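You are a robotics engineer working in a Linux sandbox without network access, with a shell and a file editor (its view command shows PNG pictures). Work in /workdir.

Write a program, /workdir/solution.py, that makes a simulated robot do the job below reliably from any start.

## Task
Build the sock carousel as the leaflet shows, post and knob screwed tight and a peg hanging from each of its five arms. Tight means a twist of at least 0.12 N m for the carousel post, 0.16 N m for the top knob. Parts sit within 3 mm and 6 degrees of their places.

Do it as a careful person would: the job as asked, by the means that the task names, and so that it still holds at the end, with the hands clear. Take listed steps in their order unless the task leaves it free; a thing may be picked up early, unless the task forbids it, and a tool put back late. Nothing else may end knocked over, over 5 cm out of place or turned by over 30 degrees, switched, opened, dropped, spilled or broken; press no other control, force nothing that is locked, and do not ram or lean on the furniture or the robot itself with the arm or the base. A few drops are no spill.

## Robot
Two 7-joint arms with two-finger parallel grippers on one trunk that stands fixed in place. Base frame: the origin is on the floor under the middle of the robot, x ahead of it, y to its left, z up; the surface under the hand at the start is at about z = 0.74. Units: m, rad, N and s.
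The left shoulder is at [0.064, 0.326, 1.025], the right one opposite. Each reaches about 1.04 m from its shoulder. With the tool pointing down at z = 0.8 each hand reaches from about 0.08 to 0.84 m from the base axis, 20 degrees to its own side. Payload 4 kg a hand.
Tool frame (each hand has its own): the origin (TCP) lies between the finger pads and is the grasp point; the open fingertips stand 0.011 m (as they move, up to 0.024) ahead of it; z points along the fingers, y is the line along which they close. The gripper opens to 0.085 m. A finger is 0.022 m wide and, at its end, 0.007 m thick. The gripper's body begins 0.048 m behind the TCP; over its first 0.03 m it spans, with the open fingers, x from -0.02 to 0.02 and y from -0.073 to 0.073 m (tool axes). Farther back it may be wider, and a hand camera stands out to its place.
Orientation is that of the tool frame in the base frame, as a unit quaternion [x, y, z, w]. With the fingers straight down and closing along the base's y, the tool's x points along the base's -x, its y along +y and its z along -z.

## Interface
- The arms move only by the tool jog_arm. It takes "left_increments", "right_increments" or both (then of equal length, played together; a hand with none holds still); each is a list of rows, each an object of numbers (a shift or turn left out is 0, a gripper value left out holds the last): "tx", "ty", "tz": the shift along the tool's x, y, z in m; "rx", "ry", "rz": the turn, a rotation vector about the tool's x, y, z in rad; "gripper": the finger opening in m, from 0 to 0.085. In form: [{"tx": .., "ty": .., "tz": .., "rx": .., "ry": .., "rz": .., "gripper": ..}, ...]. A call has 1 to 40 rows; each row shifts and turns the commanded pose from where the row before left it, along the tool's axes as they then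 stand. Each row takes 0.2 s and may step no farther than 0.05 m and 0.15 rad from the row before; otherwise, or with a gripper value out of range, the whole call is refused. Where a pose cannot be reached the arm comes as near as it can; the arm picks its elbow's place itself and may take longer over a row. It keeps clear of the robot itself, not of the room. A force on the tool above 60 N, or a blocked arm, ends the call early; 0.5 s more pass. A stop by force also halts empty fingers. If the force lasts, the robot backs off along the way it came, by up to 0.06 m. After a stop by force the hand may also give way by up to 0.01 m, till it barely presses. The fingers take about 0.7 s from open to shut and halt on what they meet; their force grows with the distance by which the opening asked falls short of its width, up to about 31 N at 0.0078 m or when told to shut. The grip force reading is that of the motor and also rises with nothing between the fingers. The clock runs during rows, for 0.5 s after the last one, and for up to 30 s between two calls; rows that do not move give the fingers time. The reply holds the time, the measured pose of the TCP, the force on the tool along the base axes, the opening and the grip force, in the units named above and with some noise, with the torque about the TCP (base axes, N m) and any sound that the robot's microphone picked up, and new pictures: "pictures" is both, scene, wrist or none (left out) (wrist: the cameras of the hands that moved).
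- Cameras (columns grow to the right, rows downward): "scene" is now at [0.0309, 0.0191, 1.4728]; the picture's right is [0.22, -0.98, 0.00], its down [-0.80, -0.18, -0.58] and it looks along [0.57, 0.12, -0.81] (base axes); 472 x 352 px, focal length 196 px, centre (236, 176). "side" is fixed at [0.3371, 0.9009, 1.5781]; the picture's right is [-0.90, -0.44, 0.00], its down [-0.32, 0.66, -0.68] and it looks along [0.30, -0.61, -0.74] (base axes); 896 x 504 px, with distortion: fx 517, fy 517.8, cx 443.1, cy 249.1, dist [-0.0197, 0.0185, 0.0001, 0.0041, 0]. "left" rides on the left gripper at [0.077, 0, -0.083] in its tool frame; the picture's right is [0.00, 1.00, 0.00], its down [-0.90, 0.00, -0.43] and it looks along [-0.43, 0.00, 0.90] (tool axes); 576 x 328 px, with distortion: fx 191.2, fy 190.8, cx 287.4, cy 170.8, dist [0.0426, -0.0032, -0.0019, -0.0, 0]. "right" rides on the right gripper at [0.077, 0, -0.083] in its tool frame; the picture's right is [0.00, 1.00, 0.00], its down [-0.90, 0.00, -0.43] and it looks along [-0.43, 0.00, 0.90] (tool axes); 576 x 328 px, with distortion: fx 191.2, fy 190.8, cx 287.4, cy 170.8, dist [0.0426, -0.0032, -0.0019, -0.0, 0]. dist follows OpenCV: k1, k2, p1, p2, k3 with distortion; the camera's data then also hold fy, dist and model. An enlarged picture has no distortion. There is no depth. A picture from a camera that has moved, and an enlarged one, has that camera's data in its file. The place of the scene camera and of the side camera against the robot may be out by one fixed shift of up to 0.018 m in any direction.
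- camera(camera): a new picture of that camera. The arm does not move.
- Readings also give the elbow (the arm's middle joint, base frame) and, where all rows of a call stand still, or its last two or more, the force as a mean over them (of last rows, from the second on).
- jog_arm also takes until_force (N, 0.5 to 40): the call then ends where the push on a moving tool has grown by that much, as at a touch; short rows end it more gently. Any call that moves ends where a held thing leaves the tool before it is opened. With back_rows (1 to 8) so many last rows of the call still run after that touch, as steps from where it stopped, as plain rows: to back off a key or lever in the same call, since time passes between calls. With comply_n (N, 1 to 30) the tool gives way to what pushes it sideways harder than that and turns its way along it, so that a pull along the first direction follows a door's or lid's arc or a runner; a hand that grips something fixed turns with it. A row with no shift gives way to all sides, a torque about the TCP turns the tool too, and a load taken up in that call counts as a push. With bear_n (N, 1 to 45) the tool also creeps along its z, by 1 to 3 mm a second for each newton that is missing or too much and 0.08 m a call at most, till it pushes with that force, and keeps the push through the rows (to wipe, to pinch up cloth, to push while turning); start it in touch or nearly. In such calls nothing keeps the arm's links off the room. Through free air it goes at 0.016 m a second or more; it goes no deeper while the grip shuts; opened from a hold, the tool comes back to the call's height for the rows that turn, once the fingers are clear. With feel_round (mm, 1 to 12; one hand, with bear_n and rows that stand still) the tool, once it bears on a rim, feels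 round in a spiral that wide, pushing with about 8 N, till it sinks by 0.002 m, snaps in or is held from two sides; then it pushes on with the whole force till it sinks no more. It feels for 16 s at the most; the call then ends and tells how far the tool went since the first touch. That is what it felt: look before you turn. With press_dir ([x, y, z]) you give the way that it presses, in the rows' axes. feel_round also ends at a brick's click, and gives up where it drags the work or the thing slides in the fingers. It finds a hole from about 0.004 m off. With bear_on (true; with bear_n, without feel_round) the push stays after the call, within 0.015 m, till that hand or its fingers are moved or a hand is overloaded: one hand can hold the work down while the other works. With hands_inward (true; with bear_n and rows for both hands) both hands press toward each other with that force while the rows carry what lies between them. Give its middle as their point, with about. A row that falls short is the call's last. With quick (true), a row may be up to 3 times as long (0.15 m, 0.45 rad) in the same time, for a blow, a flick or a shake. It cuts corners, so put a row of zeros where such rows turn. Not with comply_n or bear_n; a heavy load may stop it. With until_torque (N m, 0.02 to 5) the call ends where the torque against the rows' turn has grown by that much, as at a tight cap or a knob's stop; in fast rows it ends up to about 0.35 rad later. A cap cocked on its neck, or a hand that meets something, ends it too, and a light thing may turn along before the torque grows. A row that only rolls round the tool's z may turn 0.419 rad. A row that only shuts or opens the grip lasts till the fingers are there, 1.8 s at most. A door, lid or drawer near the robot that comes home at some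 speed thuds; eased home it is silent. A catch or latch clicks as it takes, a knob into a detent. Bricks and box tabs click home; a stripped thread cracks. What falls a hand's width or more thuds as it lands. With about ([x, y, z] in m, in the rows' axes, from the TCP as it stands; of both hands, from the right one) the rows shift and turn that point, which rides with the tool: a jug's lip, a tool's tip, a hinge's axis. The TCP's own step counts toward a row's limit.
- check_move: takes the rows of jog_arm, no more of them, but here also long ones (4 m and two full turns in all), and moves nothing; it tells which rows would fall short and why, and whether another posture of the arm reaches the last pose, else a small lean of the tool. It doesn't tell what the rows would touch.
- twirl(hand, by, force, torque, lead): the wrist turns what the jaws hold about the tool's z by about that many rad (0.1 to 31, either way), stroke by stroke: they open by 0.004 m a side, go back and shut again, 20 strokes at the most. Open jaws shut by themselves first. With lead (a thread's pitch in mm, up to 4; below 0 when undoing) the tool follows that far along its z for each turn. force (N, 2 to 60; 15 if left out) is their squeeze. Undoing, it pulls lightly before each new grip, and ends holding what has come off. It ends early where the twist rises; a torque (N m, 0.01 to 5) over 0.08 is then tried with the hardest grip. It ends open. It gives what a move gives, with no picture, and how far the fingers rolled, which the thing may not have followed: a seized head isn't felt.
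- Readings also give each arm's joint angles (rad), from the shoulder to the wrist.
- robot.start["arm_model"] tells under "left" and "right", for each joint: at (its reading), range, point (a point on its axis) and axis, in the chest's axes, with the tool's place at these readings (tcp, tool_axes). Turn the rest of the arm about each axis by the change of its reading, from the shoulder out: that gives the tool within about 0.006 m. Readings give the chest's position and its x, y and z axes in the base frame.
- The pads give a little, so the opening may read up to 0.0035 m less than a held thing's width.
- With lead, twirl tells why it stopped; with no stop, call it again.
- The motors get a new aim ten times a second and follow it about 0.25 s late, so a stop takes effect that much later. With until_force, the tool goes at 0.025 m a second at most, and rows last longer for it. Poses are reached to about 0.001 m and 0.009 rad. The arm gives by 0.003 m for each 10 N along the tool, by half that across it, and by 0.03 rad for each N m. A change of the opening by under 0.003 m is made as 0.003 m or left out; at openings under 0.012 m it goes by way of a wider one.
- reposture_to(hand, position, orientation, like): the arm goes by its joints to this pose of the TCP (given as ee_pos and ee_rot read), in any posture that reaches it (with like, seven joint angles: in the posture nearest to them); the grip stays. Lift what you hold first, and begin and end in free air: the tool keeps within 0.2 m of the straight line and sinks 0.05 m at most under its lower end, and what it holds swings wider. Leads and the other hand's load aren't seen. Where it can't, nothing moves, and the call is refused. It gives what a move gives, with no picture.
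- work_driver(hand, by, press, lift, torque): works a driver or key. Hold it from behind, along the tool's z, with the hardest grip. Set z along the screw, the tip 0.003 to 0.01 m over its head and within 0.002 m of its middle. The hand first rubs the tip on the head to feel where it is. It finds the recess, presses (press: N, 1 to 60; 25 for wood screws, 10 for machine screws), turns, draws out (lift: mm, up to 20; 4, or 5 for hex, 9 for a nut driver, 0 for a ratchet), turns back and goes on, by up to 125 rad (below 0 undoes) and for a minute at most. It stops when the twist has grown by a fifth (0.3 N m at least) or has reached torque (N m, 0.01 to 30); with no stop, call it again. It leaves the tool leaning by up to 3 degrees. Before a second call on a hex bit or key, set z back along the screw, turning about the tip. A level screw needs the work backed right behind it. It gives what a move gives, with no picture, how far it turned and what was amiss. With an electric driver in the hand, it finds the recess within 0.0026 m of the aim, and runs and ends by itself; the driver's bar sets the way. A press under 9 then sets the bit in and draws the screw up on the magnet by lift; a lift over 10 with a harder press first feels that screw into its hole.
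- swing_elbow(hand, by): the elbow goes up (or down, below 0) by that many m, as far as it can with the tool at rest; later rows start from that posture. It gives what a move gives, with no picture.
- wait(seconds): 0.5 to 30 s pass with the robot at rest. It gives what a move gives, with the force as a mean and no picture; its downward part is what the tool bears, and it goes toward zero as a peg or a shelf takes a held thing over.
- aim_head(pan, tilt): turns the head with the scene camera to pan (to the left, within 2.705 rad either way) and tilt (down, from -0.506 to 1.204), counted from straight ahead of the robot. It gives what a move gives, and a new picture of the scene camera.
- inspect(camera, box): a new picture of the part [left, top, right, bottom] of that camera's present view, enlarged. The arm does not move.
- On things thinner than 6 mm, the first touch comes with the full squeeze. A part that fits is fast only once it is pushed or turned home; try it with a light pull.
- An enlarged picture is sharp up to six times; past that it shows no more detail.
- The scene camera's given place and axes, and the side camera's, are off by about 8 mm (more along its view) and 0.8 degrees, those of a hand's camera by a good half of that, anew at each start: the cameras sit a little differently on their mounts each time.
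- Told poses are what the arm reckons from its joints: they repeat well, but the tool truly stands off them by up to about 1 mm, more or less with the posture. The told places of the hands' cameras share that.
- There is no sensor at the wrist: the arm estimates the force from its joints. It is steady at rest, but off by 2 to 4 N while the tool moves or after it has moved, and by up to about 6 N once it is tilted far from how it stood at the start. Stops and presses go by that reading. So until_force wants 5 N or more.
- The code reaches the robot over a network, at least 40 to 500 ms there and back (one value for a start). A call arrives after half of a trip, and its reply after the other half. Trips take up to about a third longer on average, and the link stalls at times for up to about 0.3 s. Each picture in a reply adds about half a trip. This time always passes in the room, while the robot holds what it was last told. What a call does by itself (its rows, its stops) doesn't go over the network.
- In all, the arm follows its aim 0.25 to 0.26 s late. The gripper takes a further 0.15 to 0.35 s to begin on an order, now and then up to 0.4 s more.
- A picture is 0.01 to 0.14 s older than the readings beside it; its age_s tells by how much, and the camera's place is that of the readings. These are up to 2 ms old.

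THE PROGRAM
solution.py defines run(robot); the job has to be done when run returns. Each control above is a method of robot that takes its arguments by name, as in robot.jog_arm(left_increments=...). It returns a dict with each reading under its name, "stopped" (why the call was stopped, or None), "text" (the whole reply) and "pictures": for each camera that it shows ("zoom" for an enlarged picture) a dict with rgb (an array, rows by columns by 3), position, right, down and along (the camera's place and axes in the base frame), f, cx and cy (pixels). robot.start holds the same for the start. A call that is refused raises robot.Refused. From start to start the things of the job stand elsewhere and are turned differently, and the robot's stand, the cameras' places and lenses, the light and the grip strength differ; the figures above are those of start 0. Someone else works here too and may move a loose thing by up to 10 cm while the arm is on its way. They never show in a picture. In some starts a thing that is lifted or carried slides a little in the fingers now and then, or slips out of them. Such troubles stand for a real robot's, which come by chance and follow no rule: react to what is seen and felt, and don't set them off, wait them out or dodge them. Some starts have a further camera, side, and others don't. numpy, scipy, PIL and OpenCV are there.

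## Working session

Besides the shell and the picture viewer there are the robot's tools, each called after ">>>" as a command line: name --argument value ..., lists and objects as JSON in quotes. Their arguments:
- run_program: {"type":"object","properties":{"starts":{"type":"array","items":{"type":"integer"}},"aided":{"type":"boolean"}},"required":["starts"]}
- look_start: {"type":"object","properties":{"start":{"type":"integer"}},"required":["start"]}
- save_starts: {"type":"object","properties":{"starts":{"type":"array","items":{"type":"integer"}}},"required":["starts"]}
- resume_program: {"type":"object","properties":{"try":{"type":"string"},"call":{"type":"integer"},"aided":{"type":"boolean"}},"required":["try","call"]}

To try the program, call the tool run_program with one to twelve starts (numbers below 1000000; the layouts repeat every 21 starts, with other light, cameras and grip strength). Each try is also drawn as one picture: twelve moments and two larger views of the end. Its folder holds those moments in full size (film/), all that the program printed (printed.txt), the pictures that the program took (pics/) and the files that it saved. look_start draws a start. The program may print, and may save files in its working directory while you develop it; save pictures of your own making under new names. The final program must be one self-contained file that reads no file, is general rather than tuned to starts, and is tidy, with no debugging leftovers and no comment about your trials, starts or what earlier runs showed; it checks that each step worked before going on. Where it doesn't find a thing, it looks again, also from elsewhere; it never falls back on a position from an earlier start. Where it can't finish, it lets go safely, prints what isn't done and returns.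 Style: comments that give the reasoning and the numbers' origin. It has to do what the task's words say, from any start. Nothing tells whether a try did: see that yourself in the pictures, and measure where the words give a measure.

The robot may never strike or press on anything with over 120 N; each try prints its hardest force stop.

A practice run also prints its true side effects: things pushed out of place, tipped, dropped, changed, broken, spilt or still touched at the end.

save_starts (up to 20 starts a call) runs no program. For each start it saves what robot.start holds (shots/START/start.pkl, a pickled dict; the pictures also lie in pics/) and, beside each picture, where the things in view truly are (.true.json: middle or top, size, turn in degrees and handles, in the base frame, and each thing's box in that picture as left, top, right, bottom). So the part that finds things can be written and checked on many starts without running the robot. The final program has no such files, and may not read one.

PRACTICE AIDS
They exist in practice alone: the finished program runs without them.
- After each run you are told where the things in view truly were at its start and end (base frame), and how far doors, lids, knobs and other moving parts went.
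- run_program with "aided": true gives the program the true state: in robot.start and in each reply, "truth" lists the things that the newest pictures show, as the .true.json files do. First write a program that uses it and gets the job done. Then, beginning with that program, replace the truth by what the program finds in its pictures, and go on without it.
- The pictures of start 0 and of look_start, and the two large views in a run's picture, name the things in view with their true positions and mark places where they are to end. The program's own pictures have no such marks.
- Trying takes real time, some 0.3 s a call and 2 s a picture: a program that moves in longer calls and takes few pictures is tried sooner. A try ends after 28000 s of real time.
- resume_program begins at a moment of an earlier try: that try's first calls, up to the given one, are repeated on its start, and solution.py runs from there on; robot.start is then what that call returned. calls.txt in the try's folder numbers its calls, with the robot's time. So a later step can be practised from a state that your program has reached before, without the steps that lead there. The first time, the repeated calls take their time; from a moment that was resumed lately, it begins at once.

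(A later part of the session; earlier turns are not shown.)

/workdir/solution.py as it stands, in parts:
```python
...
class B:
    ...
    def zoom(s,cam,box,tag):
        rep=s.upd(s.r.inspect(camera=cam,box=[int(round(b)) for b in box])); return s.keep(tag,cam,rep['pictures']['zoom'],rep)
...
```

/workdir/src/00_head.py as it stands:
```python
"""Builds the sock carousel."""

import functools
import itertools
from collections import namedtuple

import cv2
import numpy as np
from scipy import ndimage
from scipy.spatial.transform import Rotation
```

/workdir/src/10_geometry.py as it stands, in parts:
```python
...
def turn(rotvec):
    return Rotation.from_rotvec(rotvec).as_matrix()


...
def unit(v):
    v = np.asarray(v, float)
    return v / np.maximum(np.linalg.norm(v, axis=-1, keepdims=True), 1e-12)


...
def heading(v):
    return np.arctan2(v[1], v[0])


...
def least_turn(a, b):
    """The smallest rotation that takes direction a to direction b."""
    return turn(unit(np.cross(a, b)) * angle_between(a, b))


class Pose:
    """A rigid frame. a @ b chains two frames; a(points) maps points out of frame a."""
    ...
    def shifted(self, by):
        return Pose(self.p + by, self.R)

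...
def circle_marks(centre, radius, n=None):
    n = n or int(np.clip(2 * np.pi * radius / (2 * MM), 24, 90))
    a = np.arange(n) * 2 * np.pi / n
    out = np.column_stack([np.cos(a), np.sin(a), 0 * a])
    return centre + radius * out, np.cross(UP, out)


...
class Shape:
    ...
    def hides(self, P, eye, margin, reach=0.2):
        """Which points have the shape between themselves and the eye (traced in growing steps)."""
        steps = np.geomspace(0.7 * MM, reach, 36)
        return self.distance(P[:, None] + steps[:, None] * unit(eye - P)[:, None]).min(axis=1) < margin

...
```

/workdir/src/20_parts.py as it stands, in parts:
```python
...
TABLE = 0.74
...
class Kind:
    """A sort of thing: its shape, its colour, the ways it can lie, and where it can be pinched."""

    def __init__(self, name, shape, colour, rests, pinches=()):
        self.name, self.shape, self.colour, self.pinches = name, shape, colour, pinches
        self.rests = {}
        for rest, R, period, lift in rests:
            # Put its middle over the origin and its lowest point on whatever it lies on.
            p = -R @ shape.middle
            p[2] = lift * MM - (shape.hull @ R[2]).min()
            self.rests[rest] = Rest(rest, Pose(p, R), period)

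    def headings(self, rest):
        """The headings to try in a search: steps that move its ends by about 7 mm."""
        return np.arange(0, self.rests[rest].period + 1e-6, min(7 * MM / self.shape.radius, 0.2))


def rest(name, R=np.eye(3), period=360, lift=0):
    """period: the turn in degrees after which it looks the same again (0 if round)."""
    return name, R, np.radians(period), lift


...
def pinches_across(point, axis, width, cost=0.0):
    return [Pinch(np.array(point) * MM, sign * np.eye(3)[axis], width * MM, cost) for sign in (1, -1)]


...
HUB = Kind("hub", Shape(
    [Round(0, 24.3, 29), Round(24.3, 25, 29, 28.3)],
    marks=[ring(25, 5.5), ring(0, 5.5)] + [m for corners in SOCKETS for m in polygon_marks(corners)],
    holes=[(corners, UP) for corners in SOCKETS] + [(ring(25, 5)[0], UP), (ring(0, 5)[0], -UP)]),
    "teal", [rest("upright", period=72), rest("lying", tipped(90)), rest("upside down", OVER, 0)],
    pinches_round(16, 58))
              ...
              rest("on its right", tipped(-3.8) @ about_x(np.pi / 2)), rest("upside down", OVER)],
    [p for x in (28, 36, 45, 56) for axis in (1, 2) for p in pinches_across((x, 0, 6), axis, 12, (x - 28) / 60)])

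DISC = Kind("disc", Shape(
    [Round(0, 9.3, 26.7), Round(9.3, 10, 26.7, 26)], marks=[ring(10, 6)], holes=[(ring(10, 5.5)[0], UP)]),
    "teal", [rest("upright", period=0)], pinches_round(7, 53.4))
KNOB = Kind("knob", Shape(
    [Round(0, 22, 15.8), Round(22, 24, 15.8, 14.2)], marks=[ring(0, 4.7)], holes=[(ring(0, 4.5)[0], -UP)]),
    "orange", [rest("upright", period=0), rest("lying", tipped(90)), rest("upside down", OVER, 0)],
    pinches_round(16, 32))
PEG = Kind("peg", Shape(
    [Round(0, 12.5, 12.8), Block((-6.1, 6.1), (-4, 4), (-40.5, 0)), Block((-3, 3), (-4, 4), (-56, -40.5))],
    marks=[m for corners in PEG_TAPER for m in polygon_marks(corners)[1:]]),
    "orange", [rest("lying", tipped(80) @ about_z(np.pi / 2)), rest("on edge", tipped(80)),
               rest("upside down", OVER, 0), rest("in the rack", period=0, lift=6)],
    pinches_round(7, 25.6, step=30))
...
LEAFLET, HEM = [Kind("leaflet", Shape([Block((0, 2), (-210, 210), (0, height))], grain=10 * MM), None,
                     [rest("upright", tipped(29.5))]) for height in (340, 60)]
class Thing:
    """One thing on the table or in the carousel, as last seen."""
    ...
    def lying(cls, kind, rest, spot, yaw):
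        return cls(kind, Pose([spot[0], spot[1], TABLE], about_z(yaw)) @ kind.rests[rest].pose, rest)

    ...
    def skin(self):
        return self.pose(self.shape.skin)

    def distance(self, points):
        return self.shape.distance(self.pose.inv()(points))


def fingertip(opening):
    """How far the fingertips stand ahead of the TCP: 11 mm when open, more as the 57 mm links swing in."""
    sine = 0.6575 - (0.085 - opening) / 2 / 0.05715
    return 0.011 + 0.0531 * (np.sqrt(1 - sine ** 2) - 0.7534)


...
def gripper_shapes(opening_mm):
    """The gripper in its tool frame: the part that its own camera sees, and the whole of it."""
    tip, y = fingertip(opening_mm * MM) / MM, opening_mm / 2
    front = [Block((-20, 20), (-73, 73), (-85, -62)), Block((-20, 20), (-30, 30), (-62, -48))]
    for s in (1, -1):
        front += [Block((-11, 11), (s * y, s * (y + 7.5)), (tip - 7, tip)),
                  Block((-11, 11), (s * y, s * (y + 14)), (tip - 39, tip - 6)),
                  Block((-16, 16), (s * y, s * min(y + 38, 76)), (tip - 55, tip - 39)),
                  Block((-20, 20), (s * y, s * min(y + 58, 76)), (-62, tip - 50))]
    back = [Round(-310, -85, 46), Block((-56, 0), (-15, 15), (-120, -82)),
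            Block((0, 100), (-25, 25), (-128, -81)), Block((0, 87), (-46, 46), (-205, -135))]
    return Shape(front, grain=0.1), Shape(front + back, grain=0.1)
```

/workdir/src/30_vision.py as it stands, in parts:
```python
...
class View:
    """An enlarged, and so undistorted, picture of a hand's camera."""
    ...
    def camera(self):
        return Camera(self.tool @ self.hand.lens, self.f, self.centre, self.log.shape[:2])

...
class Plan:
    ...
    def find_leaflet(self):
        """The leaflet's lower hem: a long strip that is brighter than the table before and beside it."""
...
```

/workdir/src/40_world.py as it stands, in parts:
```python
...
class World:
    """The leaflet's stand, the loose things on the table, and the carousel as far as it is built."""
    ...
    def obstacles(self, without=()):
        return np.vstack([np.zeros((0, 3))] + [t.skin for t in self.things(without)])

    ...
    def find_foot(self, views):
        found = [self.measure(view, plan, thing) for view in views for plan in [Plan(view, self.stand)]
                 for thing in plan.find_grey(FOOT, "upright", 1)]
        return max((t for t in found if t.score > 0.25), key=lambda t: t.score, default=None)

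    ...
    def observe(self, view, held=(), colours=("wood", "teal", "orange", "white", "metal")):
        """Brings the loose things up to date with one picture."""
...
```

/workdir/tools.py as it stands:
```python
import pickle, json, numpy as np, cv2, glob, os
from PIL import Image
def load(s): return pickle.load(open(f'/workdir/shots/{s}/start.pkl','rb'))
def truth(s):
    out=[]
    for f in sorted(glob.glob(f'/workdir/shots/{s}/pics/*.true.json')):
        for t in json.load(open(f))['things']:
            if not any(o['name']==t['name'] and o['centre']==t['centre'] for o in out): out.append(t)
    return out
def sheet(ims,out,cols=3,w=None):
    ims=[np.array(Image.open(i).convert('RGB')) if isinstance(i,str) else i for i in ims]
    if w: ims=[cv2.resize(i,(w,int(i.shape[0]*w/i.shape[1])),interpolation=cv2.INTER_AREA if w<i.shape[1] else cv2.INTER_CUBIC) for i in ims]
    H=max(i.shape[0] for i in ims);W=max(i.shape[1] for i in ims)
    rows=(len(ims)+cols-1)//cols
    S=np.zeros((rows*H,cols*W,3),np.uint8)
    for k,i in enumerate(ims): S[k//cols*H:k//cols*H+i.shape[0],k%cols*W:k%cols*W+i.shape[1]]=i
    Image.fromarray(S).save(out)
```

View /workdir/start0/pics/000_side.png

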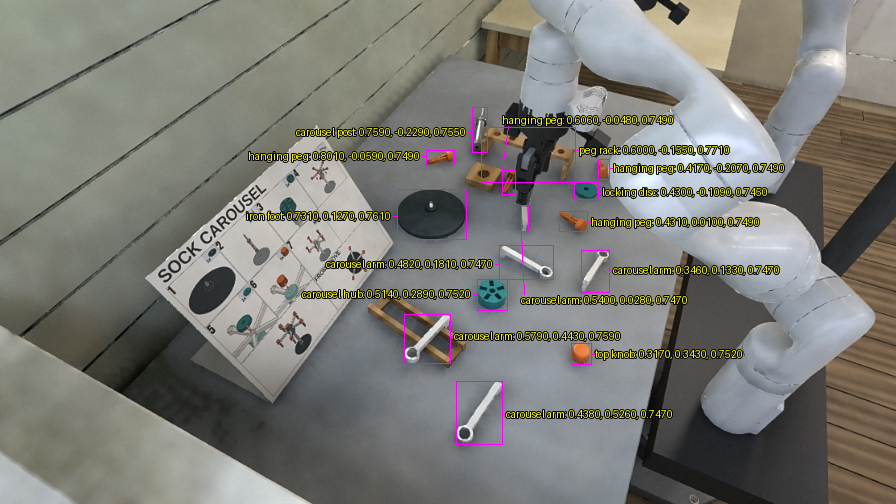

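```bash
cd /workdir; ls runs; ls runs/005_start2 | head -80; ls runs/006_start2; cat ex/e5.py; python3 -c "
from tools import *
s=load(0); print(s.keys()); print(s['text'][:1500]); print({k:(v if k!='rgb' else v.shape) for k,v in s['pictures']['left'].items()}); print(s['arm_model']['left'])
for t in truth(0): print(t)
"
```

```text
003_start0
004_start0
005_start2
006_start2
007_start0
007_start1
007_start10
007_start11
007_start2
007_start3
007_start4
007_start5
007_start6
007_start7
007_start8
007_start9
000_stud_left.pkl
001_stud_left.pkl
002_stud_left.pkl
003_stud_left.pkl
004_stud_left.pkl
005_stud_left.pkl
006_stud_left.pkl
007_stud_left.pkl
008_stud_left.pkl
009_stud_left.pkl
010_stud_left.pkl
011_stud_left.pkl
012_armrest.pkl
013_armrest.pkl
014_arm.pkl
015_arm.pkl
016_knob.pkl
017_knob.pkl
018_stud_right.pkl
019_stud_right.pkl
020_stud_right.pkl
021_stud_right.pkl
022_stud_right.pkl
023_stud_right.pkl
024_stud_right.pkl
025_stud_right.pkl
026_stud_right.pkl
027_stud_right.pkl
028_stud_right.pkl
029_stud_right.pkl
030_hub.pkl
031_hub.pkl
032_post.pkl
033_post.pkl
034_peg.pkl
035_peg.pkl
036_disc.pkl
037_disc.pkl
calls.txt
film
film.png
pics
printed.txt
solution.py
000_grip0.pkl
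001_own85.pkl
002_own30.pkl
003_own12.pkl
004_grip85.pkl
005_grip30.pkl
006_grip12.pkl
007_x.pkl
008_held.pkl
009_arm_side.pkl
010_arm_end1.pkl
011_arm_end2.pkl
012_arm_under.pkl
013_held.pkl
014_knob_side.pkl
015_knob_under.pkl
016_held.pkl
017_hub_side.pkl
018_hub_under.pkl
019_held.pkl
020_post_side.pkl
021_post_end1.pkl
022_post_end2.pkl
023_post_under.pkl
calls.txt
film
film.png
pics
printed.txt
solution.py
def run(robot):
    b=X(robot)
    for h,s in(('left',1),('right',-1)):
        t=b.last['time_s'];q0=np.array(b.last[h+'_joint angles'])
        b.rp(h,[0.47,0.27*s,1.12],tool(0),0.35)
        print(h,'dq',np.array(b.last[h+'_joint angles'])-q0,b.last['time_s']-t)
    for h,s in(('left',1),('right',-1)):
        b.zoom(h,[112,0,464,200],'near_'+h)
        b.mv(h,[0.62,0.27*s,1.14],tool(0,0.5),still=2)
        b.zoom(h,[112,0,464,200],'far_'+h)
    for h,s in(('left',1),('right',-1)):
        t=b.last['time_s'];q0=np.array(b.last[h+'_joint angles'])
        b.rp(h,[0.42,0.45*s,1.14],tool(0),0.3)
        print(h,'dq',np.array(b.last[h+'_joint angles'])-q0,b.last['time_s']-t)
    rep=b.upd(robot.aim_head(pan=0.05,tilt=0.9));b.keep('head','scene',rep['pictures']['scene'],rep)
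    b.zoom('scene',[90,60,266,280],'headl');b.zoom('scene',[206,60,382,280],'headr')
dict_keys(['stopped', 'text', 'time_s', 'left_ee_pos', 'left_ee_rot', 'left_wrist_force', 'left_wrist_torque', 'left_width', 'left_gripper_force', 'left_joint angles', 'left_elbow', 'right_ee_pos', 'right_ee_rot', 'right_wrist_force', 'right_wrist_torque', 'right_width', 'right_gripper_force', 'right_joint angles', 'right_elbow', 'chest position', 'chest axes', 'head pan, tilt', 'pictures', 'arm_model'])
time_s: 0.0
left_ee_pos: [0.4752, 0.2629, 1.0424]
left_ee_rot: [0.0, 1.0, -0.001, 0.0]
left_wrist_force: [0.0, 0.0, 0.0]
left_wrist_torque: [0.0, 0.0, 0.0]
left_width: 0.0851
left_gripper_force: 0.1
left_joint angles: [2.426, -0.813, 1.447, 1.571, 0.808, 1.66, 2.201]
left_elbow: [0.2949, 0.5192, 1.3189]
right_ee_pos: [0.4376, -0.1437, 1.0723]
right_ee_rot: [0.0, 1.0, 0.001, 0.001]
right_wrist_force: [0.0, 0.0, 0.0]
right_wrist_torque: [0.0, 0.0, 0.0]
right_width: 0.0851
right_gripper_force: 0.1
right_joint angles: [-0.065, 0.349, -0.745, 1.445, 0.236, 1.436, 2.459]
right_elbow: [0.1989, -0.3459, 1.4221]
chest position: [-0.0001, -0.0, 1.0247]
chest axes: [[1.0, 0.0, 0.0], [0.0, 1.0, 0.0], [0.0, 0.0, 1.0]]
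head pan, tilt: [0.216, 0.953]
{'position': array([0.3986, 0.2633, 1.1242]), 'right': array([ 1.e-04,  1.e+00, -3.e-03]), 'down': array([0.9022, 0.0013, 0.4315]), 'along': array([ 0.4315, -0.0026, -0.9022]), 'f': 191.2, 'cx': 287.4, 'cy': 170.8, 'fy': 190.8, 'dist': array([ 0.0426, -0.0032, -0.0019, -0.    ,  0.    ]), 'model': 'radial', 'age_s': 0.124, 'rgb': (328, 576, 3)}
{'at': [2.42653, -0.81263, 1.44635, 1.5701, 0.80791, 1.65911, 2.20086], 'range': [[-3.05433, 3.05433], [-2.19911, 2.19911], [-3.05433, 3.05433], [0.03491, 2.53073], [-3.05433, 3.05433], [-2.04204, 2.04204], [-3.05433, 3.05433]], 'point': [[0.06, 0.33, -0.1284], [0.0635, 0.3259, 0.0], [0.1831, 0.4213, 0.1446], [0.2946, 0.5192, 0.2939], [0.413, 0.3492, 0.3174], [0.475, 0.2638, 0.327], [0.475, 0.2633, 0.1595]], 'axis': [[0.0, 0.0, -1.0], [0.6556, -0.7551, 0.0], [0.5483, 0.4761, 0.6875], [0.5966, 0.3535, -0.7205], [0.5865, -0.8049, 0.0907], [0.8083, 0.5888, -0.0009], [0.0008, -0.0026, -1.0]], 'slides': [False, False, False, False, False, False, False], 'tcp': [0.4751, 0.2629, 0.0175], 'tool_axes': [[-1.0, 0.0005, -0.0008], [0.0005, 1.0, -0.0026], [0.0008, -0.0026, -1.0]]}
{'name': 'iron foot', 'centre': [0.731, 0.127, 0.761], 'size': [0.16, 0.16, 0.042], 'yaw': 175.0, 'tilt': 0, 'foot_top_z': [0.74, 0.782], 'box': [202, 199, 267, 251]}
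{'name': 'carousel hub', 'centre': [0.514, 0.289, 0.752], 'size': [0.057, 0.058, 0.025], 'yaw': 153.0, 'tilt': 0, 'foot_top_z': [0.74, 0.765], 'box': [289, 129, 318, 160]}
{'name': 'carousel arm', 'centre': [0.54, 0.028, 0.747], 'size': [0.118, 0.026, 0.03], 'yaw': -69.0, 'tilt': 10, 'foot_top_z': [0.722, 0.772], 'box': [148, 143, 204, 169]}
{'name': 'hanging peg', 'centre': [0.606, -0.048, 0.749], 'size': [0.026, 0.026, 0.069], 'yaw': -1.0, 'tilt': 80, 'foot_top_z': [0.73, 0.768], 'box': [126, 178, 167, 190]}
{'name': 'carousel arm', 'centre': [0.579, 0.443, 0.759], 'size': [0.118, 0.026, 0.03], 'yaw': 78.0, 'tilt': 0, 'foot_top_z': [0.744, 0.774], 'box': [347, 165, 407, 188]}
{'name': 'hanging peg', 'centre': [0.623, -0.286, 0.749], 'size': [0.026, 0.026, 0.069], 'yaw': -151.0, 'tilt': 80, 'foot_top_z': [0.73, 0.768], 'box': [23, 179, 52, 198]}
{'name': 'carousel arm', 'centre': [0.346, 0.133, 0.747], 'size': [0.118, 0.026, 0.03], 'yaw': -97.0, 'tilt': 10, 'foot_top_z': [0.722, 0.772], 'box': [170, 26, 249, 53]}
{'name': 'hanging peg', 'centre': [0.417, -0.207, 0.749], 'size': [0.026, 0.026, 0.069], 'yaw': -158.0, 'tilt': 80, 'foot_top_z': [0.73, 0.768], 'box': [-5, 69, 37, 96]}
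{'name': 'carousel arm', 'centre': [0.438, 0.526, 0.747], 'size': [0.118, 0.026, 0.03], 'yaw': 79.0, 'tilt': 10, 'foot_top_z': [0.722, 0.772], 'box': [401, 93, 470, 117]}
{'name': 'hanging peg', 'centre': [0.801, -0.059, 0.749], 'size': [0.026, 0.026, 0.069], 'yaw': -50.0, 'tilt': 80, 'foot_top_z': [0.73, 0.768], 'box': [150, 238, 179, 256]}
{'name': 'carousel arm', 'centre': [0.482, 0.181, 0.747], 'size': [0.118, 0.026, 0.03], 'yaw': 174.0, 'tilt': 10, 'foot_top_z': [0.722, 0.772], 'box': [241, 95, 257, 159]}
{'name': 'hanging peg', 'centre': [0.431, 0.01, 0.749], 'size': [0.026, 0.026, 0.069], 'yaw': -117.0, 'tilt': 80, 'foot_top_z': [0.73, 0.768], 'box': [140, 76, 161, 117]}
{'name': 'locking disc', 'centre': [0.43, -0.109, 0.745], 'size': [0.054, 0.051, 0.01], 'yaw': -2.0, 'tilt': 0, 'foot_top_z': [0.74, 0.75], 'box': [60, 78, 102, 113]}
{'name': 'carousel post', 'centre': [0.759, -0.229, 0.755], 'size': [0.03, 0.03, 0.184], 'yaw': 18.0, 'tilt': 89, 'foot_top_z': [0.734, 0.776], 'box': [53, 225, 128, 249]}
{'name': 'top knob', 'centre': [0.317, 0.343, 0.752], 'size': [0.032, 0.032, 0.024], 'yaw': 46.0, 'tilt': 0, 'foot_top_z': [0.74, 0.764], 'box': [331, 4, 356, 36]}
{'name': 'peg rack', 'centre': [0.6, -0.155, 0.771], 'size': [0.07, 0.224, 0.062], 'yaw': -90.0, 'tilt': 0, 'foot_top_z': [0.74, 0.802], 'box': [19, 127, 133, 240]}
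```

```bash
cd /workdir; df -h . | tail -1; ls runs/007_start0/pics | head; cat runs/007_start0/pics/*1*.json | head -c 700; du -sh runs/*| head -5; cat runs/006_start2/printed.txt | head -40; python3 --version; python3 -c "import scipy,numpy,cv2;print(scipy.__version__,numpy.__version__,cv2.__version__)"
```

```text
/dev/vda        252G  1.8G   80G   3% /
000_left.json
000_left.png
000_right.json
000_right.png
000_scene.json
000_scene.png
000_side.json
000_side.png
005_zoom.json
005_zoom.png
{"position": [0.647, -0.2689, 1.2499], "right": [0.0005, -1.0, 0.0029], "down": [-0.9984, -0.0006, -0.057], "along": [0.057, -0.0029, -0.9984], "f": 321.0, "cx": 287.0, "cy": 277.1, "age_s": 0.11}{"position": [0.0369, 0.0046, 1.4773], "right": [0.0497, -0.9988, 0.0], "down": [-0.7837, -0.039, -0.6199], "along": [0.6192, 0.0308, -0.7846], "f": 196.3, "cx": 236.0, "cy": 176.0, "age_s": 0.118}{"position": [0.0369, 0.0046, 1.4773], "right": [0.0496, -0.9988, 0.0], "down": [-0.7837, -0.0389, -0.62], "along": [0.6192, 0.0307, -0.7846], "f": 314.0, "cx": 328.8, "cy": 185.6, "age_s": 0.122}{"position": [0.0369, 0.0046, 1.4773], "right": [0.0496, -0.9988, 0.0], "down": [-0.7837, -0.0389, -0.62], "alo17M	runs/003_start0
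8.8M	runs/004_start0
33M	runs/005_start2
23M	runs/006_start2
11M	runs/007_start0
x [[-0.1  0.4  0.4  1.6  1.4  2.3  1.4  1.4  1.4  0.7  0.9 -0.5 -0.5 -0.5]
 [-0.3  0.  -0.1  0.2 -0.1 -0.7  0.1  0.   0.  -0.  -0.3 -0.5 -0.4 -0.4]
 [-0.5 -0.6 -1.  -0.7 -1.1 -1.  -0.9 -1.  -1.  -0.9 -0.6 -0.9 -0.8 -0.9]]
y [[ 0.1  0.1  0.1 -0.4 -0.4 -0.4 -0.4 -0.3 -0.3  0.1  0.   0.  -0.6 -0.6]
 [ 0.4  0.3  0.3  1.9  1.8  1.7  1.8  1.7  1.7  0.3  0.4  0.4 -0.6 -0.5]
 [-1.  -0.9 -1.  -0.7 -0.7 -0.7 -0.7 -0.7 -0.7 -0.7 -0.7 -0.7 -0.8 -0.7]]
z [[-0.6 -0.4 -0.4 -0.4 -0.4 -0.4 -0.4 -0.4 -0.4 -0.5 -0.4 -0.3 -0.3 -0.5]
 [-0.5 -0.5 -0.5 -0.5 -0.3 -0.3 -0.3 -0.3 -0.3 -0.4 -0.3 -0.4 -0.4 -0.5]
 [-0.8  0.3  0.2  0.2  1.3  1.2  1.2  1.2  0.1  0.3 -0.7 -0.6 -0.6 -1.7]]
rp [0, 0, 0] [-0.1  0.3  0.1] 1.0999999999999943 [0.969, -0.247, -0.002, 0.0]
rp [0.0005, 0, 0] [0.4 0.6 0.3] 1.0999999999999943 [0.969, -0.247, -0.002, 0.0]
rp [0.0005, 0.0005, 0] [0.4 0.  0.2] 1.1000000000000085 [0.969, -0.247, -0.002, 0.0]
rp [0, -0.0005, 0] [ 0.  -0.2  0. ] 1.0999999999999943 [0.969, -0.247, -0.002, 0.0]
rp [0, 0, -0.01] [ 0.   0.6 -0. ] 1.2000000000000028 [0.969, -0.247, -0.002, 0.0]
mv left [0.5  0.1  0.97] err mm [ 0.3 -0.1  0.3] deg 0.17 None F [-0.6, -1.9, 1.2] T [0.34, -0.01, 0.01] w 0.0852 t 78.3
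mv left [0.5  0.1  0.93] err mm [-0.3  0.1 -0.1] deg 0.23 None F [-1.3, 0.1, 1.2] T [-0.06, -0.25, 0.3] w 0.0852 t 80.2
mv left [0.5  0.1  0.97] err mm [ 0.  -0.3  0.5] deg 0.17 None F [-1.2, -1.2, 0.0] T [0.22, -0.12, 0.09] w 0.0852 t 81.5
mv left [0.5  0.1  0.93] err mm [-0.3  0.  -0.5] deg 0.23 None F [-0.1, 0.9, 0.2] T [-0.02, -0.14, 0.16] w 0.0852 t 83.4
mv left [0.5  0.1  0.97] err mm [0.1 0.1 0.6] deg 0.17 None F [0.3, -0.1, 0.8] T [-0.03, 0.03, 0.12] w 0.0852 t 84.7
mv left [0.5  0.1  0.93] err mm [-0.1 -0.1 -0.2] deg 0.23 None F [-0.3, -2.6, 1.0] T [0.45, -0.05, 0.08] w 0.0852 t 86.6
grip left 0.085 0.0852 0.0 None
grip left 0.03 0.03 0.1 None
grip left 0.012 0.012 0.0 None
grip left 0.085 0.0852 0.2 None
grip left 0.03 0.0295 0.1 None
grip left 0.012 0.0115 0.1 None
grip left 0.035 0.0348 0.0 None
mv left [0.411  0.161  0.7701] err mm [ 0.2  0.3 -0.2] deg 0.20 None F [-1.8, -1.2, 1.5] T [0.12, -0.25, 0.17] w 0.0348 t 137.2
grip left 0 0.012 36.3 None
mv left [0.411  0.161  0.9201] err mm [-0.3 -0.6  0.5] deg 0.16 None F [-1.9, 0.3, -0.1] T [-0.13, -0.31, 0.22] w 0.012 t 140.8
mv left [0.411  0.161  0.7711] err mm [-0.1  0.4  0. ] deg 0.16 None F [-0.6, -1.1, 0.6] T [0.2, -0.06, 0.15] w 0.012 t 197.2
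grip left 0.035 0.0348 0.1 None
grip left 0.055 0.0547 0.1 None
mv left [0.712  0.233  0.7731] err mm [-0.3  0.1  0.2] deg 0.34 None F [-3.0, 1.2, 0.8] T [-0.16, -0.42, 0.16] w 0.0547 t 211.4
grip left 0 0.0319 36.2 None
mv left [0.712  0.233  0.9231] err mm [-0.2 -0.2  0.8] deg 0.32 None F [-1.1, 0.9, -1.1] T [-0.23, -0.1, 0.1] w 0.0319 t 214.9
mv left [0.712  0.233  0.7741] err mm [-0.2  0.6  0.2] deg 0.28 None F [-1.0, -0.9, 0.1] T [0.23, -0.07, 0.17] w 0.0319 t 253.7
grip left 0.055 0.0552 0.1 None
grip left 0.08 0.0799 0.0 None
mv left [ 0.546  -0.124   0.7672] err mm [ 0.1  0.4 -0.2] deg 0.21 None F [-1.9, 0.2, -0.4] T [0.03, -0.33, 0.13] w 0.0799 t 266.2
Python 3.13.15
1.16.1 2.3.5 4.12.0
```

```bash
cd /workdir; sed -i 's/self.home = Pose(\[0.38, 0.42 \* self.chain.side, 1.12\]/self.home = Pose([0.44, 0.42 * self.chain.side, 1.12]/' src/50_arms.py
sed -i 's/back = \[Round(-310, -85, 46)/back = [Round(-360, -85, 46)/' src/20_parts.py
cat > src/60_planning.py <<'E'

# ---------------------------------------------------------------- planning
# A move takes one thing in one grasp from where it lies to a seat. All grasps and seats are first
# ranked by what the arms can reach with ease; only the best are then checked against the obstacles.

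ROOM = 30 * MM  # a gap that is as good as any wider one
LOOK_BACK, LIFT, RETREAT = 0.1, 0.08, 0.06  # before a grasp, after it, and after letting go
HOVER = 4 * MM  # above the first touch, for an arm and a camera that are good to about a millimetre each
OVERLAPS = np.array([14, 11, 8, 6, 4.5, 3]) * MM  # how far the fingertips reach past the pinched point
MAX_TILT = np.radians(62)  # beyond this the gripper's body meets the table before its fingers do

Move = namedtuple("Move", "hand thing grasp width opening way_out seat cost")


class Seat:
    """Where a part is to go: its place on a host (or on the table), and how deep it enters from above."""

    def __init__(self, host, place, depth=0.0, cost=0.0, rest=None):
        self.host, self.place, self.depth, self.cost, self.rest = host, place, depth, cost, rest

    @property
    def pose(self):
        return self.host.pose @ self.place if self.host else self.place


@functools.cache
def grasps(kind):
    """Every pinch with every way in, 10 degrees apart: points, tool axes, widths and costs, in the part's frame."""
    found = []
    for pinch in kind.pinches:
        first = -UP if abs(pinch.across[2]) < 0.5 else np.array([1.0, 0, 0])
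        for z in turn(np.outer(np.radians(np.arange(0, 360, 10)), pinch.across)) @ first:
            axes = np.column_stack([np.cross(pinch.across, z), pinch.across, z])
            # The end that goes in first should point to the camera's side of the fingers.
            blind = (kind.nose - pinch.point) @ axes[:, 0] < -8 * MM
            found.append((pinch.point, axes, pinch.width, pinch.cost + 0.4 * blind))
    return [np.array(column) for column in zip(*found)]


def behind_camera(R):
    """The level direction away from the camera's side, in which a held part moves out of its view."""
    return -unit(np.cross(R[..., 1], -UP))


class Planner:
    def __init__(self, world, hands):
        self.world, self.hands = world, hands

    @staticmethod
    def gap(shape, pose, points):
        """The least distance of a shape from these points, up to ROOM."""
        local = pose.inv()(points)
        near = ((local > shape.hull.min(axis=0) - ROOM) & (local < shape.hull.max(axis=0) + ROOM)).all(axis=1)
        return shape.distance(local[near]).min(initial=ROOM)

    @staticmethod
    def bodies(pose, opening, load=None):
        """The shapes that go with a tool pose, each with its own pose."""
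        return [(gripper_shapes(round(opening / MM))[1], pose)] + ([(load.shape, pose @ load.pose)] if load else [])

    def height(self, pose, opening, load=None):
        return min(where(shape.hull)[:, 2].min() for shape, where in self.bodies(pose, opening, load)) - TABLE

    def clearance(self, pose, opening, points, load=None):
        return min(self.height(pose, opening, load),
                   *[self.gap(shape, where, points) for shape, where in self.bodies(pose, opening, load)])

    @staticmethod
    def forearm_clear(hand, joints, points):
        elbow, wrist = hand.chain.forward(joints)[1][[3, 5]]
        tall = points[points[:, 2] > min(elbow[2], wrist[2]) - 0.08]
        share = np.clip((tall - elbow) @ (wrist - elbow) / np.sum((wrist - elbow) ** 2), 0, 1)
        # The links are 46 mm in radius; the elbow's place is only roughly known beforehand.
        return (np.linalg.norm(elbow + np.outer(share, wrist - elbow) - tall, axis=1) > 0.075).all()

    def road_clear(self, hand, start, end, points):
        """Whether the arm can go from posture to posture with all joints turning evenly."""
        road = np.linspace(start, end, int(np.abs(end - start).max() / 0.04) + 3)
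        tools = [hand.chain.forward(joints)[0] for joints in road]
        ends = [(tool.p, self.clearance(tool, hand.opening, points, hand.load)) for tool in (tools[0], tools[-1])]
        # Things may have been moved since they were seen, so the road also stays above the tallest of them.
        floor = min(0.08, *[self.height(tool, hand.opening, hand.load) for tool in (tools[0], tools[-1])]) - 0.01
        for joints, tool in zip(road[1:], tools[1:]):
            needed = min(0.02, *[0.6 * gap + 0.15 * np.linalg.norm(tool.p - p) for p, gap in ends])
            if (self.height(tool, hand.opening, hand.load) < floor or not self.forearm_clear(hand, joints, points)
                    or self.clearance(tool, hand.opening, points, hand.load) < needed):
                return False
        return True

    def road(self, hand, *run):
        """The stops on a free way to the first of these poses, in a posture from which the others can follow."""
        goal = (run[0], hand.chain.solve(*run))
        if goal[1] is None:
            raise Trouble(f"the {hand.name} arm cannot reach that far")

        def raised(pose):
            # Straight up if the arm reaches, else drawn in toward the shoulder as well.
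            inward = unit((hand.chain.shoulder - pose.p) * [1, 1, 0])
            options = [pose.shifted(max(1.07 - pose.p[2], 0.05) * UP + pull * inward) for pull in (0, 0.06, 0.12)]
            return next(([(p, q)] for p in options for q in [hand.chain.solve(p)] if q is not None), [])

        up, down, home = raised(hand.pose), raised(run[0]), [(hand.home, hand.chain.solve(hand.home))]
        points = self.world.obstacles()
        clear = functools.cache(lambda a, b: self.road_clear(hand, np.array(a), np.array(b), points))
        for via in ([], down, up, up + down, home, up + home, home + down, up + home + down):
            postures = [tuple(hand.joints)] + [tuple(joints) for _, joints in via + [goal]]
            if all(map(clear, postures, postures[1:])):
                return via + [goal]
        raise Trouble(f"there is no free way for the {hand.name} arm")

    def way_out(self, thing):
        """The shifts that free a lying thing: straight up, or first out from under something."""
        points = self.world.obstacles([thing])
        # It may touch its neighbours as it lies, and a measured gap may be off by a millimetre or two.
        least = min(self.gap(thing.shape, thing.pose, points), 2 * MM) - 1.5 * MM
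        lift = LIFT + max(thing.skin[:, 2].min() - TABLE, 0.05 * (thing.rest == "in the rack"))
        ways = [[lift * UP]] + [[6 * MM * UP, 6 * MM * UP + side, lift * UP + side] for far in (0.02, 0.04, 0.07, 0.1)
                                for side in far * turn(np.outer(np.arange(12) * np.pi / 6, UP))[:, :, 0]]
        for way in ways:
            shifts = np.vstack([np.linspace(a, b, int(np.linalg.norm(b - a) / (6 * MM)) + 2)
                                for a, b in zip([0 * UP] + way, way)])
            if all(self.gap(thing.shape, thing.pose.shifted(shift), points) > least for shift in shifts):
                return way
        return None

    def opening_at(self, thing, grasp, width, way_out, margin):
        """How wide the fingers can be as they go in for this grasp; None if there is no room for it."""
        pose, others = thing.pose @ grasp, self.world.obstacles([thing])
        if self.height(pose, width) < 1.5 * MM or any(self.gap(*self.bodies(pose.shifted(shift), width)[0], others)
                                                      < margin for shift in [0 * UP, 0.3 * way_out[0], *way_out]):
            return None
        points = np.vstack([others, thing.skin])
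        for spare in (22 * MM, 12 * MM):
            opening = min(width + spare, 0.085)
            if all(self.gap(*self.bodies(backed(pose, back), opening)[0], points) > margin + 0.08 * back
                   for back in np.linspace(0, LOOK_BACK, 4)):
                return opening
        return None

    def fits_seat(self, seat, grasp, width, points):
        """Whether the hand can lower a part into its seat, open, and draw back."""
        pose = seat.pose @ grasp
        steps = [(pose, width), (pose.shifted((seat.depth + HOVER) * UP), width)] + [
            (backed(pose, back), width + 10 * MM) for back in np.linspace(0, RETREAT, 3)]
        return all(self.clearance(where, opening, points) > 1.5 * MM for where, opening in steps)

    def best_move(self, thing, seats, upright=False, margin=2.5 * MM):
        """The easiest move of a thing to one of these seats; with upright, the tool ends along the seat's axis."""
        way_out = self.way_out(thing)
        if way_out is None:
            return None
        points, axes, widths, costs = grasps(thing.kind)
        ahead = fingertip(widths)

        def tools(pose):
            R = pose.R @ axes
            return pose(points) - (ahead - 8 * MM)[:, None] * R[..., 2], R, np.arccos(np.clip(-R[:, 2, 2], -1, 1))

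        p, R, tilt = tools(thing.pose)
        seat_p, seat_R, seat_tilt = map(np.array, zip(*[tools(seat.pose) for seat in seats]))
        # The fingers close along the table, or they would have to get under the thing.
        s, g = np.nonzero((seat_tilt < (0.02 if upright else MAX_TILT)) & (tilt < MAX_TILT) & (np.abs(R[:, 2, 1]) < 0.2))
        if not len(s):
            return None
        seat_p, seat_R = seat_p[s, g], seat_R[s, g]
        entry = seat_p + np.outer(np.take([seat.depth for seat in seats], s) + HOVER, UP)
        pick_run = np.stack([p - LOOK_BACK * R[..., 2], p, p + way_out[-1]], axis=1)
        seat_run = np.stack([entry + 0.03 * (UP + behind_camera(seat_R)), entry + 0.015 * UP, seat_p,
                             seat_p - 0.5 * RETREAT * seat_R[..., 2]], axis=1)
        plain = costs[g] + 0.8 * (tilt[g] ** 2 + seat_tilt[s, g] ** 2) + np.take([seat.cost for seat in seats], s)
        ranks = np.array([plain + hand.chain.ease(pick_run, np.repeat(R[:, None], 3, axis=1))[0][g]
                          + hand.chain.ease(seat_run, np.repeat(seat_R[:, None], 4, axis=1))[0] for hand in self.hands])

        def grasp(index, overlap):
            return Pose(points[index] - (ahead[index] - overlap) * axes[index, :, 2], axes[index])

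        opening_at = functools.cache(
            lambda index, overlap: self.opening_at(thing, grasp(index, overlap), widths[index], way_out, margin))
        others, best = self.world.obstacles([thing]), None
        for h, k in zip(*np.unravel_index(np.argsort(ranks, axis=None)[:1500], ranks.shape)):
            hand, seat = self.hands[h], seats[s[k]]
            for overlap in OVERLAPS:
                cost = ranks[h, k] + 0.5 * (OVERLAPS[-1] / overlap) ** 2
                if np.isinf(cost) or best and cost > best.cost - 0.02:
                    break
                held = grasp(g[k], overlap)
                if opening_at(g[k], overlap) and self.fits_seat(seat, held, widths[g[k]], others):
                    postures = [hand.chain.solve(pose @ held) for pose in (thing.pose, seat.pose)]
                    if all(q is not None and self.forearm_clear(hand, q, others) for q in postures):
                        best = Move(hand, thing, held, widths[g[k]], opening_at(g[k], overlap), way_out, seat, cost)
                    break
        return best

    def free_seats(self, thing, rest, near):
        """Places on the table with room round them, the nearest first."""
        tree = KDTree(self.world.obstacles([thing])[:, :2])
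        spots = np.array(list(itertools.product(np.arange(0.36, 0.7, 0.03), np.arange(-0.36, 0.37, 0.03))))
        room = np.minimum(tree.query(spots)[0], 0.09)
        for spot in spots[np.argsort(np.linalg.norm(spots - near, axis=1) - 3 * room)]:
            placed = [Thing.lying(thing.kind, rest, spot, yaw) for yaw in np.radians(np.arange(0, 360, 30))]
            seats = [Seat(None, t.pose, rest=rest) for t in placed if tree.query(t.skin[::3, :2])[0].min() > ROOM]
            if seats:
                yield seats

    def outlook(self, hand, seat):
        """A pose near a seat from which the camera sees its mouth past the fingers and what they hold."""
        entry = (seat.pose @ hand.load.pose.inv()).shifted((seat.depth + HOVER) * UP)
        mouth = circle_marks(seat.pose(hand.load.kind.nose) + seat.depth * UP, 14 * MM)[0]
        points, back, side = self.world.obstacles(), behind_camera(entry.R), entry.R[:, 1]
        options = []
        for up, behind, aside in itertools.product((0.015, 0.03, 0.05), (0, 0.015, 0.03, 0.05), (0, 0.03, -0.03)):
            pose = entry.shifted(up * UP + behind * back + aside * side)
            eye = pose(hand.lens.p)
            hidden = np.any([shape.hides(where.inv()(mouth), where.inv()(eye), 2 * MM) for shape, where in (
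                (gripper_shapes(round(hand.opening / MM))[0], pose), (hand.load.shape, pose @ hand.load.pose))], axis=0)
            options.append((hidden.mean() + 3 * pose.gap(entry)[0], pose))
        for _, pose in sorted(options, key=lambda option: option[0]):
            if (self.clearance(pose, hand.opening, points, hand.load) > 12 * MM
                    and hand.chain.solve(pose, entry) is not None):
                return pose, entry
        raise Trouble(f"the {hand.name} hand cannot get over the seat")
E
python3 - <<'E'
import re
p='/workdir/src/20_parts.py';s=open(p).read()
s=s.replace('''    """A sort of thing: its shape, its colour, the ways it can lie, and where it can be pinched."""

    def __init__(self, name, shape, colour, rests, pinches=()):
        self.name, self.shape, self.colour, self.pinches = name, shape, colour, pinches
''','''    """A sort of thing: its shape, its colour, the ways it can lie, and where it can be pinched."""

    def __init__(self, name, shape, colour, rests, pinches=()):
        self.name, self.shape, self.colour, self.pinches = name, shape, colour, pinches
        self.nose = shape.hull[:, 2].min() * UP  # the end that goes in first
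''')
s=s.replace("[p for x in (28, 36, 45, 56) for axis in (1, 2) for p in pinches_across((x, 0, 6), axis, 12, (x - 28) / 60)])",
"[p for x in (15, 24, 34, 48) for axis in (1, 2) for p in pinches_across((x, 0, 7), axis, 12, (x - 15) / 50)])")
open(p,'w').write(s)
p='/workdir/src/00_head.py';s=open(p).read()
s=s.replace("from scipy import ndimage\n","from scipy import ndimage\nfrom scipy.optimize import least_squares\nfrom scipy.spatial import KDTree\n")
open(p,'w').write(s)
p='/workdir/src/40_world.py';s=open(p).read()
E
cat > src/70_looking.py <<'E'

# ---------------------------------------------------------------- moving about and looking

# Tool x, tool z and outward tilt of three views that overlap and cover one side of the table.
SURVEY = ((0.47, 1.12, 0.0), (0.55, 1.12, 0.25), (0.62, 1.14, 0.5))
# Views for calibration: the target's place in the tool frame, the tool's roll, and its tilt. Pure rolls
# at two distances give the tool's axis in the picture; the others give scale and turn about that axis.
CALIBRATION = ([((0, 0, 0.2), roll, 0) for roll in (0, -1.9, 1.9)] + [((0, 0, 0.085), roll, 0) for roll in (1.9, -1.9, 0)]
               + [((0.03, 0.07, 0.1), 0, 0), ((0.03, -0.07, 0.1), 0, 0), ((0.02, 0, 0.1), 0, 0.6), ((0.02, 0, 0.1), 0, -0.35)])


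class Explorer:
    """Takes the hands about, and keeps the world up to date with their cameras."""

    def __init__(self, robot):
        self.robot, self.world = robot, World()
        self.hands = [Hand(robot, name) for name in ("left", "right")]
        self.planner = Planner(self.world, self.hands)

    def travel(self, hand, *run):
        for pose, joints in self.planner.road(hand, *run):
            hand.repose(pose, joints)

    def park(self, hand):
        if hand.pose.gap(hand.home)[0] > 0.02:
            self.travel(hand, hand.home)

    def work_with(self, hand):
        for other in self.hands:
            if other is not hand:
                self.park(other)

    def survey_views(self, shift=0.0):
        views = []
        for hand in self.hands:
            self.work_with(hand)
            for x, z, tilt in SURVEY:
                self.travel(hand, Pose([x, (0.27 + shift) * hand.chain.side, z], tool_facing(0, tilt)))
                # The part of the picture that the fingers leave free.
                views.append(hand.zoom(np.tile(hand.frame_size, 2) * [0.195, 0, 0.805, 0.61]))
        return views

    def get_bearings(self):
        """Finds the leaflet and the foot, calibrates the cameras, and then finds all the rest."""
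        for hand in self.hands:
            hand.repose(hand.home, hand.chain.solve(hand.home))
        views = self.survey_views()
        self.world.find_leaflet(views[2::3])
        for view in views:
            self.world.observe(view, colours=("wood", "teal", "orange"))
        self.world.built = [foot for foot in [self.world.find_foot(views)] if foot]
        for hand in reversed(self.hands):
            self.calibrate(hand)
        return views

    def calibration_poses(self, hand, target):
        outward, points = heading(target.middle - hand.chain.shoulder), self.world.obstacles()
        poses = [Pose(target.middle - R @ place, R) for place, roll, tilt in CALIBRATION
                 for R in [tool_facing(outward + roll, tilt, outward)]]
        return [pose for pose in poses if hand.chain.solve(pose) is not None
                and self.planner.clearance(pose, hand.opening, points) > 0.02]

    def calibrate(self, hand):
        """Finds how a camera truly sits on its hand, from views of one small part from many sides."""
        self.work_with(hand)
        handy = hand.chain.shoulder * [1, 0.5, 1] + [0.45, 0, 0]
        targets = [(t, self.calibration_poses(hand, t)) for t in self.world.loose
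                   if t.kind in (HUB, DISC, KNOB, PEG) and t.rest != "in the rack"]
        targets.sort(key=lambda entry: 0.15 * (entry[0].kind is PEG) - 0.1 * len(entry[1]) - 0.3 * entry[0].score
                     + np.linalg.norm((entry[0].middle - handy)[:2]))
        for target, poses in targets[:3]:
            sightings, pose, misses = [], target.pose, np.zeros(0)
            for where in poses:
                self.travel(hand, where)
                doubt = 8 if len(sightings) > 2 else 20
                view = hand.photo(pose(target.shape.middle), target.shape.radius + doubt * MM)
                seen = search(view, target.shape, pose, (doubt, doubt, 6, 1, 1, 8 * (target.kind in (HUB, PEG))))
                if seen.support > 0.45:
                    sightings.append((view.tool, view.camera.pose.inv()(seen.pose(target.shape.middle))))
                    hand.lens, middle, misses = fit_lens(hand.mount, sightings, target.middle)
                    pose = seen.pose.shifted(middle - seen.pose(target.shape.middle))
            if np.count_nonzero(misses < 1 * MM) >= 7:
                return
            hand.lens = hand.mount
        raise Trouble(f"the {hand.name} camera could not be calibrated")
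E
cat >> src/30_vision.py <<'E'


def fit_lens(mount, sightings, guess):
    """The camera's place on the tool, from where one point was seen (camera frame) at several tool poses.

    Also gives that point, and by how much each sighting misses it across the line of sight.
    """
    # The mount is off by some millimetres and half a degree; the point's height over the table is known.
    sigma = np.array([4 * MM] * 3 + [0.008] * 3 + [30 * MM, 30 * MM, 0.7 * MM])

    def solution(x):
        lens, point = mount @ Pose(x[:3], turn(x[3:6])), guess + x[6:]
        errors = np.array([least_turn(seen, UP) @ ((tool @ lens).inv()(point) - seen) for tool, seen in sightings])
        return lens, point, errors

    def residuals(x):
        # Across the line of sight the arm's own error counts most; along it, the error of the apparent size.
        return np.r_[(solution(x * sigma)[2] / [0.3 * MM, 0.3 * MM, 2 * MM]).ravel(), x]

    x = least_squares(residuals, np.zeros(9)).x
    lens, point, errors = solution(least_squares(residuals, x, loss="cauchy", f_scale=2).x * sigma)
    return lens, point, np.linalg.norm(errors[:, :2], axis=1)
E
cat > devhook.py <<'E'

# ======== development hooks
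import pickle, time, traceback, base64
np.set_printoptions(precision=2, suppress=True, linewidth=200)
LOG = open("log.txt", "w")
CLOCK = [0.0, 0]
def log(*a):
    print("[%6.1f #%d]" % tuple(CLOCK), *a, file=LOG, flush=True)
def _P(p): return (p.p, p.R)
KINDS = {k.name: k for k in list(globals().values()) if isinstance(k, Kind) and k is not HEM}
def dump_things(ts): return [(t.kind.name, _P(t.pose), t.rest, t.score) for t in ts]
def load_things(ds): return [Thing(KINDS[n], Pose(*p), r, s) for n, p, r, s in ds]
JOB = []
def snapshot():
    j = JOB[0]; w = j.world
    return dict(stand=dump_things(w.stand), loose=dump_things(w.loose), built=dump_things(w.built), tumbled=[k.name for k in w.tumbled],
                hands={h.name: dict(lens=_P(h.lens), mount=_P(h.mount), load=dump_things([h.load] if h.load else [])) for h in j.hands})
_read = Hand.read
def read(self, reply):
    CLOCK[0] = reply["time_s"]; self.reply = reply
    return _read(self, reply)
Hand.read = read
_init = Explorer.__init__
class Counting:
    def __init__(s, r): s._r = r; s.start = r.start; s.Refused = r.Refused
    def __getattr__(s, n):
        f = getattr(s._r, n)
        def g(**k):
            rep = f(**k); CLOCK[1] += 1; CLOCK[0] = rep.get("time_s", CLOCK[0])
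            h = k.get("hand") or k.get("camera") or ("left" if "left_increments" in k else "right")
            if n != "inspect" and h in ("left", "right"):
                o = {a: b for a, b in k.items() if not a.endswith("increments") and a not in ("hand", "orientation", "like", "position")}
                e = "" if n != "reposture_to" else (np.array(rep[h + "_ee_pos"]) - k["position"]) * 1e3
                extra = [l for l in rep["text"].split("\n") if not l.startswith(("left_", "right_", "time_s", "chest", "head pan"))]
                log("  ", n[:4], h[0], o, rep[h + "_ee_pos"], e, "F", rep[h + "_wrist_force"], "w", rep[h + "_width"], " | ".join(extra)[:400])
            return rep
        return g
def init(self, robot):
    _init(self, Counting(robot)); JOB[:] = [self]
Explorer.__init__ = init
_view = View.__init__
def view_init(self, picture, hand):
    _view(self, picture, hand); self.n = CLOCK[1]
    pic = {k: v for k, v in picture.items() if k != "rgb"}
    pickle.dump(dict(pic=pic, png=cv2.imencode(".png", picture["rgb"])[1], hand=hand.name, pose=_P(hand.pose), opening=hand.opening,
                     state=snapshot(), truth=hand.reply.get("truth")), open("v%04d.pkl" % CLOCK[1], "wb"))
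View.__init__ = view_init
_search = search
def search(view, shape, pose, spread, *a, **k):
    r = _search(view, shape, pose, spread, *a, **k)
    name = next((n for n, kk in KINDS.items() if kk.shape is shape), "?")
    log("search", "v%d" % view.n, name, "moved", (r.pose(shape.middle) - pose(shape.middle)) * 1e3, np.degrees(Rotation.from_matrix(r.pose.R @ pose.R.T).as_rotvec()), "support %.2f/%d" % (r.support, r.count))
    return r
_fit_lens = fit_lens
def fit_lens(mount, sightings, guess):
    r = _fit_lens(mount, sightings, guess); d = mount.inv() @ r[0]
    if len(sightings) > 6: log("lens", (r[0].p - mount.p) * 1e3, Rotation.from_matrix(d.R).as_rotvec() * 1e3, "point", r[1] * 1e3, "miss", r[2] * 1e3)
    return r
E
cat > mk.py <<'E'
import sys,glob
src=''.join(open(f).read() for f in sorted(glob.glob('/workdir/src/*.py')))
if len(sys.argv)>1:
    src+=open('/workdir/devhook.py').read()
    for f in sys.argv[1:]:
        if f!='-': src+=open(f).read()
open('/workdir/solution.py','w').write(src)
compile(src,'s','exec')
E
cat > ex/r1.py <<'E'
def run(robot):
    e=Explorer(robot)
    try: e.get_bearings()
    except Exception as x: log(traceback.format_exc()); print(x)
    pickle.dump(snapshot(),open('end.pkl','wb'))
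E
python3 mk.py ex/r1.py
```

```text
(no output)
```

>>> run_program --starts '[2]'

```text
start 2: the program ran to its end; ended at 21 s after 4 calls; force stops 0; side effects: none; picture: runs/008_start2/film.png
truly, at the start (base frame, m): iron foot middle [0.511, 0.019, 0.761], turned 92.0 degrees; carousel hub middle [0.546, -0.124, 0.752], turned 118.0 degrees; carousel arm middle [0.588, 0.189, 0.747], turned 33.0 degrees; hanging peg middle [0.665, -0.07, 0.749], turned 133.0 degrees; carousel arm middle [0.736, 0.106, 0.747], turned -89.0 degrees; hanging peg middle [0.774, -0.189, 0.749], turned 117.0 degrees; carousel arm middle [0.411, 0.161, 0.747], turned -144.0 degrees; hanging peg middle [0.807, -0.029, 0.749], turned -154.0 degrees; carousel arm middle [0.628, 0.353, 0.759], turned 102.0 degrees; hanging peg middle [0.485, -0.338, 0.749], turned -110.0 degrees; carousel arm middle [0.668, 0.361, 0.759], turned 102.0 degrees; hanging peg middle [0.382, -0.261, 0.749], turned -167.0 degrees; locking disc middle [0.34, -0.056, 0.745], turned -7.0 degrees; carousel post middle [0.64, 0.022, 0.755], turned -107.0 degrees; top knob middle [0.712, 0.233, 0.752], turned -179.0 degrees; peg rack middle [0.6, -0.255, 0.771], turned -90.0 degrees
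truly, at the end (base frame, m): iron foot middle [0.511, 0.019, 0.761], turned 92.0 degrees; carousel hub middle [0.546, -0.124, 0.752], turned 118.0 degrees; carousel arm middle [0.588, 0.189, 0.747], turned 33.0 degrees; hanging peg middle [0.665, -0.07, 0.749], turned 133.0 degrees; carousel arm middle [0.736, 0.106, 0.747], turned -89.0 degrees; hanging peg middle [0.774, -0.189, 0.749], turned 117.0 degrees; carousel arm middle [0.411, 0.161, 0.747], turned -144.0 degrees; hanging peg middle [0.807, -0.029, 0.749], turned -154.0 degrees; carousel arm middle [0.628, 0.353, 0.759], turned 102.0 degrees; hanging peg middle [0.485, -0.338, 0.749], turned -110.0 degrees; carousel arm middle [0.668, 0.361, 0.759], turned 102.0 degrees; hanging peg middle [0.382, -0.261, 0.749], turned -167.0 degrees; locking disc middle [0.34, -0.056, 0.745], turned -7.0 degrees; carousel post middle [0.64, 0.022, 0.755], turned -107.0 degrees; top knob middle [0.712, 0.233, 0.752], turned -179.0 degrees; arm rest middle [0.59, 0.332, 0.751], turned -78.0 degrees
'time_s'
```

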